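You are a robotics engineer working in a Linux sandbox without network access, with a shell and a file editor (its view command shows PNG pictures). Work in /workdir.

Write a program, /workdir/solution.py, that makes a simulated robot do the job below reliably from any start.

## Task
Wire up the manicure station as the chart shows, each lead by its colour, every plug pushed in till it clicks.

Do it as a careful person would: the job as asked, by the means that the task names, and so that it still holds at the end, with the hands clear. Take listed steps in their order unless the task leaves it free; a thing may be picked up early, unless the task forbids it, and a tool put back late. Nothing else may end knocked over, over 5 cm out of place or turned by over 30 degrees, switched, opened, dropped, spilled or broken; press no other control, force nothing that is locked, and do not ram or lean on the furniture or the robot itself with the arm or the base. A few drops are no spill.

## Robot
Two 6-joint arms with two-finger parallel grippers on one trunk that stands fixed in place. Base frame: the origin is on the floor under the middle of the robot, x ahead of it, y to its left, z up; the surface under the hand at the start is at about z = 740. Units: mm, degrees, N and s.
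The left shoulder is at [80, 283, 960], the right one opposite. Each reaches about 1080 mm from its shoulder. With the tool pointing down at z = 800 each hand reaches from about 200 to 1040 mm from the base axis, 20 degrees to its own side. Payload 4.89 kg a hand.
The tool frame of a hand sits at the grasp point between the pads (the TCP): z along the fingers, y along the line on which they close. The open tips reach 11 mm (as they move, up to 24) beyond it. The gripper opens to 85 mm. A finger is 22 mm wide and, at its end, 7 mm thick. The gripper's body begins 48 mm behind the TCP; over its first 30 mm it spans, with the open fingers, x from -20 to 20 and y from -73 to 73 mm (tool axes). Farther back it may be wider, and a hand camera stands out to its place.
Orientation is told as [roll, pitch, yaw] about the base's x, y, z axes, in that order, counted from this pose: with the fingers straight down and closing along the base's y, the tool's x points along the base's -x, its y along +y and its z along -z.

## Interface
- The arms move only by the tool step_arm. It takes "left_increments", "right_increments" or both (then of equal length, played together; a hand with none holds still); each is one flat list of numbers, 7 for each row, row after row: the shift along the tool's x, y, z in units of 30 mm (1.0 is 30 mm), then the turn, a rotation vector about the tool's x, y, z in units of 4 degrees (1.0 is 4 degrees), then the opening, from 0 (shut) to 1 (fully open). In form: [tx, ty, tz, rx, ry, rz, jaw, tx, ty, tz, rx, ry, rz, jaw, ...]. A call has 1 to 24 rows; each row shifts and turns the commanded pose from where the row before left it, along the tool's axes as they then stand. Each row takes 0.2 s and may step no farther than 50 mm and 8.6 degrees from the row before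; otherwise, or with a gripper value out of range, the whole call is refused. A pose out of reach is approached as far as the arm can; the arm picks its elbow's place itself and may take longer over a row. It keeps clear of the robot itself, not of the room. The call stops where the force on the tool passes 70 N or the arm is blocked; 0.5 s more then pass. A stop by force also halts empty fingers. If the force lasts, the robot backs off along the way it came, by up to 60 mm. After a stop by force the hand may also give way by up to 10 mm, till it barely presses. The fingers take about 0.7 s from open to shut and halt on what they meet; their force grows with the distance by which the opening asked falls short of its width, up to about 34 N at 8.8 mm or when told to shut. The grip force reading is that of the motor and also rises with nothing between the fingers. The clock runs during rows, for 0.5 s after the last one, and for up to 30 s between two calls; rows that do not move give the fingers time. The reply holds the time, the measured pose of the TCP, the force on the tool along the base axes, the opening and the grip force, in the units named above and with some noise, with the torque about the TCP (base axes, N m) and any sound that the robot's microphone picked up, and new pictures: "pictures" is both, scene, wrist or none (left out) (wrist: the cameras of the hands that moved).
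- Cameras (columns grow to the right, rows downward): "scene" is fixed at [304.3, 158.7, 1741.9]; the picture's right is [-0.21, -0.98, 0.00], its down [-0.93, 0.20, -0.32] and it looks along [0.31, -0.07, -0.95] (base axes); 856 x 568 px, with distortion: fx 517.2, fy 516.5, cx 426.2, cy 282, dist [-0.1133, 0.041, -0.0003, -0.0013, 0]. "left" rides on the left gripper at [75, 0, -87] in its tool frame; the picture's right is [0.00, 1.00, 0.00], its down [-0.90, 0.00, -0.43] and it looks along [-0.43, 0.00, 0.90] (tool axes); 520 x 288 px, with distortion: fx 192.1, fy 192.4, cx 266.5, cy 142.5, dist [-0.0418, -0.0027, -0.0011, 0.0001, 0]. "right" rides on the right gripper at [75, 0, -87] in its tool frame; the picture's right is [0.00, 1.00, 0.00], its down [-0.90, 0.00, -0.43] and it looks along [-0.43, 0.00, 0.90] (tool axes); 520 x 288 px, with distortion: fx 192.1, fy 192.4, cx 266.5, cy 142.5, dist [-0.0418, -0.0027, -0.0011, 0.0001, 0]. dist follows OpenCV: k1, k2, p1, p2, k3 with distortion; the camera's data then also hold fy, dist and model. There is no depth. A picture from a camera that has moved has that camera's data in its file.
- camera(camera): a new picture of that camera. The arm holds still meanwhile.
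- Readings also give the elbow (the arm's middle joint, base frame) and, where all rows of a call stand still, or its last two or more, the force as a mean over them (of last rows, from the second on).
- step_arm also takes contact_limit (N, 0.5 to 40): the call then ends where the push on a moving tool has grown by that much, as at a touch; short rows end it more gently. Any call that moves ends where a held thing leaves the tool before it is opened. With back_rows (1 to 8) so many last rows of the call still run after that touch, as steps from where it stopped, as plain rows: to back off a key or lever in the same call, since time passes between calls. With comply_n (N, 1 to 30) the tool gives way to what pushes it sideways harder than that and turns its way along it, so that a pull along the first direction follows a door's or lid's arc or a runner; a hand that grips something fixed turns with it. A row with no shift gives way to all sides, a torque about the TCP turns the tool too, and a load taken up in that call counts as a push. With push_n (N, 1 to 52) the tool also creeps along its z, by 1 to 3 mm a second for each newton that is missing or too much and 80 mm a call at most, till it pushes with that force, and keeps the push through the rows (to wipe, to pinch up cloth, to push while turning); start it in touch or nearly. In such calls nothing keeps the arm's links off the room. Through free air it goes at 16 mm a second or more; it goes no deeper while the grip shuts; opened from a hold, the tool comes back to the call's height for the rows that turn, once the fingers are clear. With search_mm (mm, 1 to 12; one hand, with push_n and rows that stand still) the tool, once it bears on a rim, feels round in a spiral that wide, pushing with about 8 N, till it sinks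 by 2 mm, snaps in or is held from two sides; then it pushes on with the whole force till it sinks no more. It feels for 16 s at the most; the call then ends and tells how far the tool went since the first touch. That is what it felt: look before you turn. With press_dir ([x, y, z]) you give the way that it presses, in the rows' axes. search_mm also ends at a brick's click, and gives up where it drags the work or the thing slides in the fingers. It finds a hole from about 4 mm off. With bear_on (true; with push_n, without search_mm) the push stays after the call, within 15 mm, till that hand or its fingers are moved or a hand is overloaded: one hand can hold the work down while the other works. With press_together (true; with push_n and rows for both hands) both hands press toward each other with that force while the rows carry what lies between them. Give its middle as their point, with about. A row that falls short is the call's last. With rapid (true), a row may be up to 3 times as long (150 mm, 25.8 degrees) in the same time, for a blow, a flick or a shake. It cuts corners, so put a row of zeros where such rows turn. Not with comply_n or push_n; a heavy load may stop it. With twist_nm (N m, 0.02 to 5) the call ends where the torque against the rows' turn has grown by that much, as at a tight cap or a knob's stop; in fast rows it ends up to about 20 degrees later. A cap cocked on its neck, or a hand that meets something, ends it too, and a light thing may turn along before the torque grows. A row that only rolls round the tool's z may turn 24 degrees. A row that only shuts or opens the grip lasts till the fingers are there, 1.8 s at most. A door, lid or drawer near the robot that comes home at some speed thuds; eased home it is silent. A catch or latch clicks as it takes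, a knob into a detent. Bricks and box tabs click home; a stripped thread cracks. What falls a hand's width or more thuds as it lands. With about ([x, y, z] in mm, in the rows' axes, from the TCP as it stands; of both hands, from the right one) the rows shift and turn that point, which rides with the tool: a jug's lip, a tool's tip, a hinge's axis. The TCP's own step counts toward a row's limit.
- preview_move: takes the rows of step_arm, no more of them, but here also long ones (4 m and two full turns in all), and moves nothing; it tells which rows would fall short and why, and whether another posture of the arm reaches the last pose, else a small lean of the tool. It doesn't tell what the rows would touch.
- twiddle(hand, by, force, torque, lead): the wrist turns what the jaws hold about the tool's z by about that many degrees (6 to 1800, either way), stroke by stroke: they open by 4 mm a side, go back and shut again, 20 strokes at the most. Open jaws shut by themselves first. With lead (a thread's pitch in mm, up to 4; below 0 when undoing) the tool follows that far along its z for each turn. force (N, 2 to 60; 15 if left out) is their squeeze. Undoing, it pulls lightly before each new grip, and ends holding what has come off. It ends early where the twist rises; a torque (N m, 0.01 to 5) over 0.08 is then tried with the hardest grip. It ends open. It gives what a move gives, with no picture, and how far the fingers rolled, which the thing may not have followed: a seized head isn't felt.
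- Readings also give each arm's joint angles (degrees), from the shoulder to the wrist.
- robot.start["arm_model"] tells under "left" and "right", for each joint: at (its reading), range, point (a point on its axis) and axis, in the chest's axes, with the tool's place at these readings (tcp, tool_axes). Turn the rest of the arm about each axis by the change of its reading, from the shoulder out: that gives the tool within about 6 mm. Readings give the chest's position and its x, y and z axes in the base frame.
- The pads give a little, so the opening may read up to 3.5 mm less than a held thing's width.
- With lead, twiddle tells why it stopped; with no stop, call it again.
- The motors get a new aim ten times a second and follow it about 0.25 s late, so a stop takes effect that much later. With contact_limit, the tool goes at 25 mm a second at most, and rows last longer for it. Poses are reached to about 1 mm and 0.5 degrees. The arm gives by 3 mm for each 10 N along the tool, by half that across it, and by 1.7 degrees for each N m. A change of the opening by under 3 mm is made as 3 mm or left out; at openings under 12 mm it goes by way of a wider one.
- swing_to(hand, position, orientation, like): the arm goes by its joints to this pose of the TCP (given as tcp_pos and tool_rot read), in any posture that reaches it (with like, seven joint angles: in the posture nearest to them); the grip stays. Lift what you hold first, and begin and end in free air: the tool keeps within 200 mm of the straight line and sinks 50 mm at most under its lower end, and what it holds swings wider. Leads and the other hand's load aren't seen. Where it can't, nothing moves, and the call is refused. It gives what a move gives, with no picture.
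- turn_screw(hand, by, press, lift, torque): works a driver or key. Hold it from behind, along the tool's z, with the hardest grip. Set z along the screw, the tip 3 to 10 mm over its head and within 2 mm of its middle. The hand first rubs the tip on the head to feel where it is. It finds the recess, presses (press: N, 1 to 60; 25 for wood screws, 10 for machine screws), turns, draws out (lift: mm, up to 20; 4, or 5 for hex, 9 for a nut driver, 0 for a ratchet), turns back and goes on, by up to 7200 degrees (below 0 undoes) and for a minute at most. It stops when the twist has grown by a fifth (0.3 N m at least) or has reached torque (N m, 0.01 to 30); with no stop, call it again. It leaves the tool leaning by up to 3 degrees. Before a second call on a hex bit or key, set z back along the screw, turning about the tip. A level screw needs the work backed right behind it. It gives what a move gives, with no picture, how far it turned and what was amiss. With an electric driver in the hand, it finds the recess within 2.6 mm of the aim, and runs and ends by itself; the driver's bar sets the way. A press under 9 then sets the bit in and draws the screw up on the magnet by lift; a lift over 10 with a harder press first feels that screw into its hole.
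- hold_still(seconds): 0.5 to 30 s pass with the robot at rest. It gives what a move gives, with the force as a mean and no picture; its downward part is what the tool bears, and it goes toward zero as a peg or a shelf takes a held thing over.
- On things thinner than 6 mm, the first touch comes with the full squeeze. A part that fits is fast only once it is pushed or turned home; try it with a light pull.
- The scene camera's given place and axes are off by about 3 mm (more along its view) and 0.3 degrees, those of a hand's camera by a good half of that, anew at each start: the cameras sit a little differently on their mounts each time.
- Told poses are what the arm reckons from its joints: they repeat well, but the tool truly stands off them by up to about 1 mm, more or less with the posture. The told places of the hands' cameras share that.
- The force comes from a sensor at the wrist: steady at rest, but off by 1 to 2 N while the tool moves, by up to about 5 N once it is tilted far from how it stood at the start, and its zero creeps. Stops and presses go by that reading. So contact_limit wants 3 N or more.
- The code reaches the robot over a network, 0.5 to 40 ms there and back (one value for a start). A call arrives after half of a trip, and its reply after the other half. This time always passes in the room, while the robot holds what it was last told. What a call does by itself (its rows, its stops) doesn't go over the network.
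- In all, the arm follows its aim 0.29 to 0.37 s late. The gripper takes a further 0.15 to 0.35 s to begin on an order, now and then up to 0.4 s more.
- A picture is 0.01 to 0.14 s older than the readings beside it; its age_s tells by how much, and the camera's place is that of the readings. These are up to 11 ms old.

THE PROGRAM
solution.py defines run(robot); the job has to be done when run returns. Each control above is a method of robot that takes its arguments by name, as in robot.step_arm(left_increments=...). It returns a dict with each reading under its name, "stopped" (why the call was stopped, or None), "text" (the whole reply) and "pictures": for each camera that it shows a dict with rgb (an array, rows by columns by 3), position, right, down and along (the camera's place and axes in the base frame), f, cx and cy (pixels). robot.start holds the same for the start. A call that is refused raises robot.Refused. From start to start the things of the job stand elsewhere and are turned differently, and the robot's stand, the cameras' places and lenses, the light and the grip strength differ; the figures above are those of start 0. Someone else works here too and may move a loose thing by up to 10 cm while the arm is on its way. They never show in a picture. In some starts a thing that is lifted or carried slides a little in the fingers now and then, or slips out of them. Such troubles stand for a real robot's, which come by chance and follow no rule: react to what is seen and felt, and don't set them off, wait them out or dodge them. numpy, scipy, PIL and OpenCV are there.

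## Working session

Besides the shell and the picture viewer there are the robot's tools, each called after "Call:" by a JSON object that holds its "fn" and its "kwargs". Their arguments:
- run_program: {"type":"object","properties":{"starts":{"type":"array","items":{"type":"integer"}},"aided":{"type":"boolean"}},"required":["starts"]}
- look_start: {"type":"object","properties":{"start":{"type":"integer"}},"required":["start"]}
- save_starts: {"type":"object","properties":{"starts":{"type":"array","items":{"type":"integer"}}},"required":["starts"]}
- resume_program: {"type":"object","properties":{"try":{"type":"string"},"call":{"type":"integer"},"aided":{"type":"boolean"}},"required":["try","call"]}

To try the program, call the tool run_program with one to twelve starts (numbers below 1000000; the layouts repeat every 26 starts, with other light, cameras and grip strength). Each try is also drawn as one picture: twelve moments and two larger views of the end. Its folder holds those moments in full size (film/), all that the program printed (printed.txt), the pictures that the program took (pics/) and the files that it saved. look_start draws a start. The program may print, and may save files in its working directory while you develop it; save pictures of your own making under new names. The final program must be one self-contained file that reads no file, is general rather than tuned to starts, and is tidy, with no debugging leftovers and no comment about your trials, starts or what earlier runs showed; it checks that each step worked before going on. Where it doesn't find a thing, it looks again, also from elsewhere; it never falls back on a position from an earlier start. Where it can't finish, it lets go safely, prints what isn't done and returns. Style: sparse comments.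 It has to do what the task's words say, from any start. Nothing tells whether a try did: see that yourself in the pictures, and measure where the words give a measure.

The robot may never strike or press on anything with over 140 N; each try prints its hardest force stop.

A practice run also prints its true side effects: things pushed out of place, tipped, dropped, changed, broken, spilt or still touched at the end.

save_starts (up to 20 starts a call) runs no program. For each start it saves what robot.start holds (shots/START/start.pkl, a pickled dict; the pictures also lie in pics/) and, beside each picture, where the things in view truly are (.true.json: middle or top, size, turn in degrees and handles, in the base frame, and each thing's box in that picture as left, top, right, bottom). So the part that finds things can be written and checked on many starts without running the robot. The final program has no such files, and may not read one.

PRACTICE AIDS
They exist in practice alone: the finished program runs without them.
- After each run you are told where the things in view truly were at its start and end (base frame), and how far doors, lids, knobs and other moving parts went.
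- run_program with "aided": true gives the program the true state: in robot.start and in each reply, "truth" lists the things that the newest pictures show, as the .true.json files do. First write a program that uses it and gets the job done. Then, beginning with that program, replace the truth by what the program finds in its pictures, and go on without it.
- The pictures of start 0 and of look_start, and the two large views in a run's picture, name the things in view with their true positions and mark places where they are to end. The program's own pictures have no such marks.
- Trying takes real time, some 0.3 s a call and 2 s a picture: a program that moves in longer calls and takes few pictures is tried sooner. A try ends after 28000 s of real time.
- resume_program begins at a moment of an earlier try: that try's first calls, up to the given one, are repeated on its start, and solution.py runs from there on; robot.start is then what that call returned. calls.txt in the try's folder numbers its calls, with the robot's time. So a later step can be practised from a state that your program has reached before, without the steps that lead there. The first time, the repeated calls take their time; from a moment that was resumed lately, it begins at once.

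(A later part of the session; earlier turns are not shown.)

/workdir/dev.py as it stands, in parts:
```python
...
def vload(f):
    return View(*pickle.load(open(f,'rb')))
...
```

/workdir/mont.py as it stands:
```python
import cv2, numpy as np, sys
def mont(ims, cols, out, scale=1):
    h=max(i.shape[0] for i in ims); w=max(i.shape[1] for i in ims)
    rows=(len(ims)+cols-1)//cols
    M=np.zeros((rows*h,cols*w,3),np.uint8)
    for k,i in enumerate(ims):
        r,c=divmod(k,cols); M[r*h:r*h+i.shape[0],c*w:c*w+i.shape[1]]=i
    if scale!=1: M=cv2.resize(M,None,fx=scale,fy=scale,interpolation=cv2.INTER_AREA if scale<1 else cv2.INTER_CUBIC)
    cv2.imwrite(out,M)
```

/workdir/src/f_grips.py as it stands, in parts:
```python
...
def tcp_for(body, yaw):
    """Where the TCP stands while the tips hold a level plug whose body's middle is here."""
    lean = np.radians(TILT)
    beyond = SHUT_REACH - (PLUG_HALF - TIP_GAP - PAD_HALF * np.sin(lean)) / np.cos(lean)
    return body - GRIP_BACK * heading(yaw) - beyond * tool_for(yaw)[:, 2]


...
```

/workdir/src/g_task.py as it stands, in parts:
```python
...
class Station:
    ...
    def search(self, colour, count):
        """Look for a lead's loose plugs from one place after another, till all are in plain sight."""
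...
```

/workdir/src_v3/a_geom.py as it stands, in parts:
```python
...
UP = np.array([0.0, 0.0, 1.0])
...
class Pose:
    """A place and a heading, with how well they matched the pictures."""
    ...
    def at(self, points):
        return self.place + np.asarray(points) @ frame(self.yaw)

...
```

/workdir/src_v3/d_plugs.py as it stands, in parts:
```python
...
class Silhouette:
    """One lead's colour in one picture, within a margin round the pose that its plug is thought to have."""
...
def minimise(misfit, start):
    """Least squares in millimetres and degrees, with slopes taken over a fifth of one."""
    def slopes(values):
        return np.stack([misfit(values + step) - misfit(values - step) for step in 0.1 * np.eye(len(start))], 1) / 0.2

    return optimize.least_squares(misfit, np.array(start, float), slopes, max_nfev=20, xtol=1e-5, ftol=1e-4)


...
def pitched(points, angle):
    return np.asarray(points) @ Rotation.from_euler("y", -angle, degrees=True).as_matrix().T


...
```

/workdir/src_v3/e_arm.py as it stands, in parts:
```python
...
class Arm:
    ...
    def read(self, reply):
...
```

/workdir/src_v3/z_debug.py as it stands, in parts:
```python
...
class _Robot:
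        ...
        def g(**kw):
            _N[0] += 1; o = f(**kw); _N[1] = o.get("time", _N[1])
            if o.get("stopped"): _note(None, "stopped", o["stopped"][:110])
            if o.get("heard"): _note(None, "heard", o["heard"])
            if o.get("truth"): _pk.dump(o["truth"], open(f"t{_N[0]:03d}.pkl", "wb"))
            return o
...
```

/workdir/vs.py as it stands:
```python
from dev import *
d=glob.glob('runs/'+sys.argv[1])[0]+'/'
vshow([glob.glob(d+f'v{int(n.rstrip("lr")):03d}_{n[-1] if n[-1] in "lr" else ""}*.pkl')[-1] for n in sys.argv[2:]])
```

View /workdir/runs/030_start17/film.png

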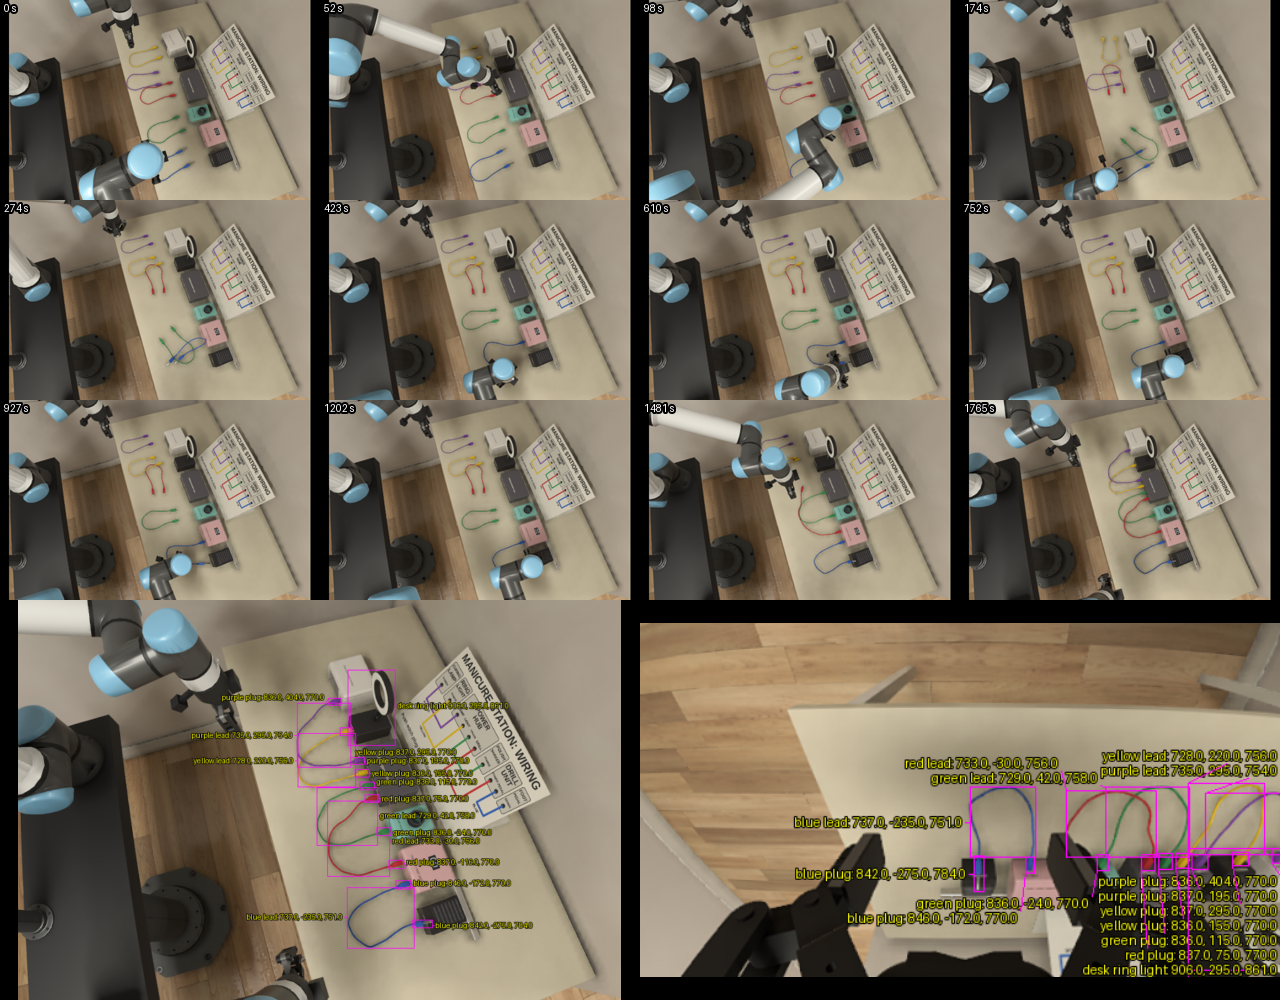

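```bash
cd /workdir && awk -F'[][ ]' '$2>=213 && $2<=335' runs/030_start17/log.txt | cut -c1-130 | grep -v lane | head -90; ls runs/030_start17/v*.pkl | xargs -n1 basename | sed 's/.pkl//;s/ight//;s/eft//' | awk '{n=substr($0,2)+0} n>=200&&n<=335 || n>=790&&n<=850' | tr '\n' ' '; sed -n '/^def match_held_plug/,/^def fit_seated/p;/^class Silhouette/,/^def minimise/p' src/d_plugs.py
```

```text
[213 t375] loose blue [<708.3,-309.3 -27.0 s0.85>, <763.2,-238.7 -22.1 s0.78>]
[213 t375] job <763.2,-238.7 -22.1 s0.78> blue drill unit PEDAL
[215 t378] inspect drill unit <850.3,-145.4 0.0 s0.95>
[216 t379] close blue <763.5,-238.2 -23.6 s0.95>
[219 t384] down 30 [-0.2  0.5 -0.1] [1.6 0.4 1.3]
[220 t386] shut 12.9
[228 t396] push [-26.4   0.1  -1.4] [-0.4 -0.2 -3.6] 
[229 t398] push [-18.8   0.1  -1.3] [-6.3 -1.  -1.6] 
[230 t399] push [-12.3   0.7  -1.3] [-15.3  -1.5   1.8] 
[231 t400] push [-9.9  1.1 -1. ] [-19.7  -0.4   0.2] 
[232 t402] push [-5.3  1.3 -0.9] [-16.6   0.9   0.4] 
[233 t403] push [-2.9  1.5 -1.1] [-15.4   1.1  -1.6] 
[234 t404] heard snap
[234 t404] push [-0.9  1.6 -1.1] [-19.9   0.1   2.8] snap
[240 t411] loose blue [<713.0,-316.8 -55.6 s0.80>]
[240 t411] job <713.0,-316.8 -55.6 s0.80> blue foot pedal SIGNAL
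[242 t414] inspect foot pedal <850.3,-272.2 0.2 s0.87>
[243 t416] close blue <713.1,-317.7 -58.5 s0.97>
[247 t422] down 30 [ 0.2 -0.4  0.9] [1.7 0.5 0.7]
[248 t423] shut 12.9
[257 t437] push [-27.    0.3   0.4] [-4.7 -0.3  1.3] 
[258 t438] push [-25.6   0.4  -0.7] [-27.7  -1.6   2.5] 
[259 t439] push [-17.6   0.2   0.8] [-17.6  -0.4   2.4] 
[260 t440] push [-13.4   0.4   1.8] [-15.3   0.3   2.9] 
[261 t441] push [-8.1  0.3  2.5] [-12.4   0.1   2.1] 
[262 t442] push [-3.1  0.1  2.4] [-10.3   0.    2.2] 
[263 t444] push [-0.1 -0.   2.5] [-9.3  0.7  1.7] 
[264 t445] push [2.4 0.4 3. ] [-8.8 -0.7  1.5] 
[265 t446] push [4.3 0.4 3. ] [-8.5  0.3  1.7] 
[266 t447] push [6.9 0.4 3.6] [-8.6  0.2  2. ] 
[267 t448] push [7.4 0.5 4.1] [-14.8  -0.3   2.7] 
[268 t449] push [7.8 0.6 4.9] [-25.1  -1.    4.6] 
[269 t450] push [8.  0.6 5.3] [-30.5  -0.2   5.7] 
[270 t451] push [8.1 0.5 5.7] [-38.2  -1.6   7.1] 
[276 t459] inspect foot pedal <851.1,-272.5 0.0 s0.91>
[277 t460] inspect foot pedal <851.9,-272.4 -0.2 s0.90>
[277 t460] gap blue foot pedal SIGNAL -0.2 0.0 -5.62
[279 t463] loose blue [<809.1,-277.7 -18.3 s0.80>]
[279 t463] job <809.1,-277.7 -18.3 s0.80> blue foot pedal SIGNAL
[281 t466] inspect foot pedal <851.2,-272.6 -0.1 s0.88>
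[282 t467] close blue <808.1,-277.2 -21.4 s0.96>
[283 t470] draw blue [ 774.6 -264.   764.6] -21 [ 739.4 -271.5  764.6] -1 15
[287 t476] down 15 [-0.4 -0.2 -0.1] [0.5 0.1 0.6]
[288 t477] shut 3.0
[296 t488] loose blue [<779.9,-280.2 -17.6 s0.80>]
[296 t488] job <779.9,-280.2 -17.6 s0.80> blue foot pedal SIGNAL
[298 t491] inspect foot pedal <851.4,-272.3 -0.1 s0.88>
[299 t493] close blue <779.3,-279.9 -19.6 s0.97>
[303 t498] down 30 [-0.4 -0.3 -0.2] [1.6 0.  1.3]
[304 t500] shut 12.9
[311 t510] push [-30.   -0.5   0.2] [-12.2  -0.3   2.1] 
[312 t511] push [-29.5  -0.4  -0.3] [-26.   -1.2   2.6] 
[313 t512] push [-23.9  -0.4   0.7] [-18.4  -0.7   2.5] 
[314 t513] push [-18.6  -0.6   1.9] [-15.1  -0.5   2.3] 
[315 t514] push [-13.9  -0.7   1.7] [-12.6   0.2   2.4] 
[316 t515] push [-8.4 -0.5  2.9] [-10.1   0.4   1.6] 
[317 t516] push [-4.7 -0.4  2.6] [-9.3 -0.   1.8] 
[318 t517] push [-1.9 -0.3  2.7] [-8.4 -0.4  1.3] 
[319 t518] push [ 0.9 -0.4  3. ] [-7.1  0.1  1.1] 
[320 t520] push [ 3.  -0.4  3.1] [-7.8 -0.2  1.4] 
[321 t521] push [ 5.4 -0.3  3.6] [-8.   0.1  1.8] 
[322 t522] push [ 7.7 -0.4  4.3] [-8.1 -0.   1.7] 
[323 t523] push [ 7.9 -0.5  4.4] [-17.7  -0.5   3.8] 
[324 t524] push [ 8.4 -0.4  5.3] [-24.   -2.2   4.6] 
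[325 t525] push [ 8.5 -0.3  6. ] [-29.6  -1.4   5.5] 
[326 t526] push [ 9.  -0.3  7.2] [-36.7  -0.3   6.4] 
[327 t527] push [ 9.3 -0.5  7.7] [-43.   -1.6   7.7] 
[333 t536] inspect foot pedal <850.7,-272.4 -0.0 s0.89>
[334 t537] inspect foot pedal <850.7,-272.5 -0.0 s0.89>
[334 t537] gap blue foot pedal SIGNAL -0.3 0.2 -10.94
v211_l v211_r v213_r v215_r v216_r v224_r v240_r v242_r v243_r v253_r v276_r v277_r v279_r v281_r v282_r v283_r v296_r v298_r v299_r v308_r v333_r v334_r v798_r v800_r v801_r v809_r v832_r v833_r v847_r v848_l v848_r v850_r class Silhouette:
    """One lead's colour in one picture, within a margin round the pose that its plug is thought to have."""

    def __init__(self, view, colour, pose, margin, held=False):
        self.view = view
        own = view.leads[colour]
        pixels = np.indices(own.shape)[::-1].transpose(1, 2, 0).astype(float)
        outline = view.project(pose.at(np.vstack([BODY, SLEEVE])))
        scale = view.focal[0] / max((pose.place - view.position) @ view.axes[2], 1.0)
        near = (distance_outside(pixels, outline) < margin * scale + 1) & (held | (view.clear > 0))
        near &= ~ndimage.binary_dilation(view.other_leads(colour) > np.maximum(own, 0.4))
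        near &= distance_outside(pixels, view.project(pose.at(corners((-BODY_HALF - 10, -60), (-7, 7), (-7, 3))))) > 0
        level = np.percentile(own[near], 93) if near.any() else 1.0
        self.pixels = pixels[near]
        self.values = np.clip((own[near] / max(level, 0.5) - 0.15) / 0.7, 0, 1)
        self.area = self.values.sum()

    def misfit(self, to_world):
        outside = np.minimum(*(distance_outside(self.pixels, self.view.project(to_world(part)))
                               for part in (BODY, SLEEVE)))
        return np.clip(0.5 - outside / 3, 0, 1) - self.values


def minimise(misfit, start):
def match_held_plug(view, colour, meant):
    """How well the picture shows a plug in the fingers, in about the pose that it is meant to have."""
    shape = Silhouette(view, colour, meant, 10, held=True)
    if shape.area < 100:
        return 0.0

    def misfit(guess):
        ahead, up, pitch, aside = guess
        outline = shape.misfit(lambda part: meant.at(pitched(part, pitch) + [ahead, aside, up]))
        return np.append(outline, guess * [0.25, 0.5, 0.12, 0.5])

    return 1 - 2 * minimise(misfit, np.zeros(4)).cost / shape.area


def fit_seated_plug(view, colour, socket):
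```

```bash
cd /workdir && python3 vs.py 030_start17 224 243 253 299 308 809 833 847 240; cat > held.py <<'EOF'
# fit of the held plug at the look before each insertion
from dev import *
def heldfit(v,colour,yaw=0):
    meant=Pose(v.tcp-tcp_for(UP*0,yaw),yaw); shape=Silhouette(v,colour,meant,10,held=True)
    def misfit(g):
        return np.append(shape.misfit(lambda part: meant.at(pitched(part,g[2])+[g[0],g[3],g[1]])),g*[0.25,0.5,0.12,0.5])
    r=minimise(misfit,np.zeros(4)); return r.x,1-2*r.cost/shape.area
if __name__=='__main__':
  for d in sorted(glob.glob('runs/'+sys.argv[1])):
    L=open(d+'/log.txt').read().split('\n'); job=None
    for i,l in enumerate(L):
        if '] job' in l: job=l.split('> ')[1]; first=True
        if '] push [' in l and job and first:
            first=False; n=int(l[1:].split()[0])
            f=max((f for f in glob.glob(d+'/v*.pkl') if int(re.search(r'/v(\d+)',f)[1])<n),key=lambda f:int(re.search(r'/v(\d+)',f)[1]))
            x,m=heldfit(vload(f),job.split()[0]); P=[]
            for k in L[i:]:
                if '] push [' not in k and 'heard' not in k: break
                P.append(k)
            ok='snap' in ''.join(P)
            if len(sys.argv)<3 or sys.argv[2] in job: print(d[5:],n,job,'ahead,up,pitch,aside',x,f'{m:.2f}','ok' if ok else 'MISS',P[0].split('push')[-1])
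EOF
python3 held.py 030_start17
```

```text
030_start17 228 blue drill unit PEDAL ahead,up,pitch,aside [ 4.6 -3.   1.1  0.4] 0.93 ok  [-26.4   0.1  -1.4] [-0.4 -0.2 -3.6] 
030_start17 257 blue foot pedal SIGNAL ahead,up,pitch,aside [ 0.  -1.3  8.9  0.4] 0.98 MISS  [-27.    0.3   0.4] [-4.7 -0.3  1.3] 
030_start17 311 blue foot pedal SIGNAL ahead,up,pitch,aside [1.9 0.4 9.2 0.2] 0.95 MISS  [-30.   -0.5   0.2] [-12.2  -0.3   2.1] 
030_start17 368 blue foot pedal SIGNAL ahead,up,pitch,aside [-0.1  0.5  8.8  0.2] 0.96 MISS  [-27.1  -0.2   0.2] [-6.2  0.1  1. ] 
030_start17 422 blue foot pedal SIGNAL ahead,up,pitch,aside [0.5 0.4 9.2 0.2] 0.96 MISS  [-28.4  -0.3   0.3] [-10.7  -0.5   2. ] 
030_start17 479 blue foot pedal SIGNAL ahead,up,pitch,aside [ 1.8 -0.8  9.7  0.3] 0.97 MISS  [-28.6   0.1   0.1] [-9.5 -0.4  1.5] 
030_start17 532 blue foot pedal SIGNAL ahead,up,pitch,aside [ 1.9 -0.7  9.6  0.2] 0.98 MISS  [-27.9   0.1   0.5] [-6.7 -0.7  1.7] 
030_start17 586 blue foot pedal SIGNAL ahead,up,pitch,aside [ 3.6 -1.4  7.7  0.3] 0.94 MISS  [-29.1  -0.6   0.2] [-11.3  -1.4   2.3] 
030_start17 646 blue foot pedal SIGNAL ahead,up,pitch,aside [ 2.  -0.3 12.   0.2] 0.98 MISS  [-28.7  -0.3   0.4] [-8.2 -0.2  1.7] 
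030_start17 703 blue foot pedal SIGNAL ahead,up,pitch,aside [ 3.7 -1.4  7.2  0.2] 0.94 MISS  [-29.8  -0.2  -0.1] [-12.3  -1.3   1.8] 
030_start17 813 blue foot pedal SIGNAL ahead,up,pitch,aside [-0.5  0.6 11.3  0.2] 0.96 MISS  [-26.8   0.5  -0.1] [-2.6  0.6  0.4] 
030_start17 866 green power hub SHAKER ahead,up,pitch,aside [ 2.2 -2.3 -1.4  0.3] 0.98 ok  [-7.5 -0.   0.1] [-6.8  1.9  0.6] 
030_start17 891 green polish shaker POWER ahead,up,pitch,aside [ 5.2 -3.1  4.   0.2] 0.92 ok  [-8.2  0.8  0.3] [-9.8 -0.2  1.1] 
030_start17 987 red drill unit POWER ahead,up,pitch,aside [ 2.1 -1.8 -0.4  0.3] 0.94 ok  [-6.9  0.5  0.1] [-7.9 -1.1  1.1] 
030_start17 1014 red power hub DRILL ahead,up,pitch,aside [ 2.8 -2.2 -0.1  0.3] 0.98 ok  [-8.3  0.2  0.5] [-7.5 -0.9  1.1] 
030_start17 1078 yellow power hub LIGHT ahead,up,pitch,aside [ 3.3 -2.4 -0.9  0.3] 0.98 ok  [-8.7 -0.1  0.3] [-8.9  0.3  1.2] 
030_start17 1101 yellow ring light POWER ahead,up,pitch,aside [ 3.4 -3.   0.   0.4] 0.97 ok  [-7.7 -0.2  0.5] [-7.5  1.   3.6] 
030_start17 1125 purple power hub LAMP ahead,up,pitch,aside [ 3.5 -2.5  0.7  0.7] 0.98 ok  [-8.2  0.4  0.3] [-8.3  1.3  2.9] 
030_start17 1151 purple curing lamp POWER ahead,up,pitch,aside [ 4.2 -3.4 -2.7  0.7] 0.95 ok  [-8.9 -0.3  0.3] [-10.1   0.9   1.9] 
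```

View /workdir/v/a.png

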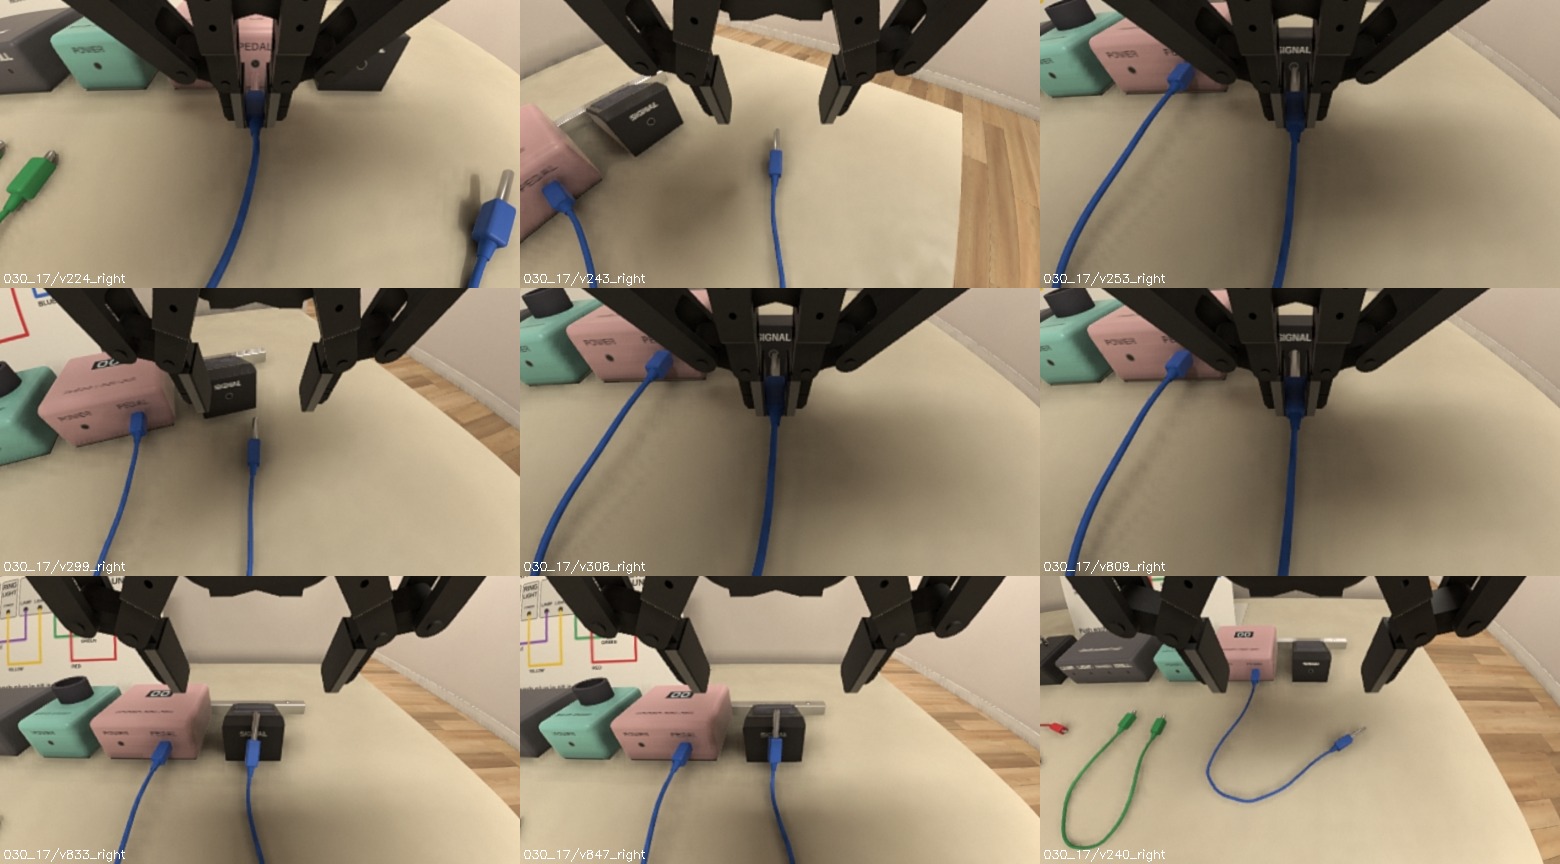

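```bash
cd /workdir && ls && ls src && wc -l src/*.py && cat mk.sh
```

```text
camt.py
cross.py
dev.py
disturb.py
dv.py
e1.py
e2.py
e3.py
final_v1.py
final_v2.py
final_v3.py
held.py
lg.sh
lib0.py
mk.sh
mont.py
moved.py
ov.py
ovr.py
pics
res.py
runs
shots
solution.py
src
src_run011
src_run015
src_run021
src_v3
st.py
start0
sub.py
sv.py
t1.py
t10.py
t11.py
t12.py
t2.py
t20.py
t3.py
t4.py
t5.py
t6.py
t7.py
t8.py
t9.py
tb.py
unaided.py
ushow.py
v
vs.py
z_exp_mess.py
a_geom.py
b_devices.py
c_faces.py
d_plugs.py
e_arm.py
f_grips.py
g_task.py
z_debug.py
z_exp.py
  195 src/a_geom.py
   80 src/b_devices.py
   86 src/c_faces.py
  159 src/d_plugs.py
  106 src/e_arm.py
  221 src/f_grips.py
  597 src/g_task.py
   31 src/z_debug.py
   34 src/z_exp.py
 1509 total
#!/bin/bash
cd /workdir
python - "$@" <<'P'
import glob,sys,re
final='final' in sys.argv
fs=sorted(glob.glob('src/[a-y]_*.py'))+([] if final else sorted(glob.glob('src/z_*.py')))
s='\n\n\n'.join(open(f).read().strip('\n') for f in fs)+'\n'
if final:
    s=s.replace("    def note(self, *words):\n        pass\n\n","")
    s=re.sub(r'(?m)^ *self\.note\(.*\)\n','',s)
    assert 'note(' not in s
open('solution.py','w').write(s)
compile(s,'s','exec')
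P
```

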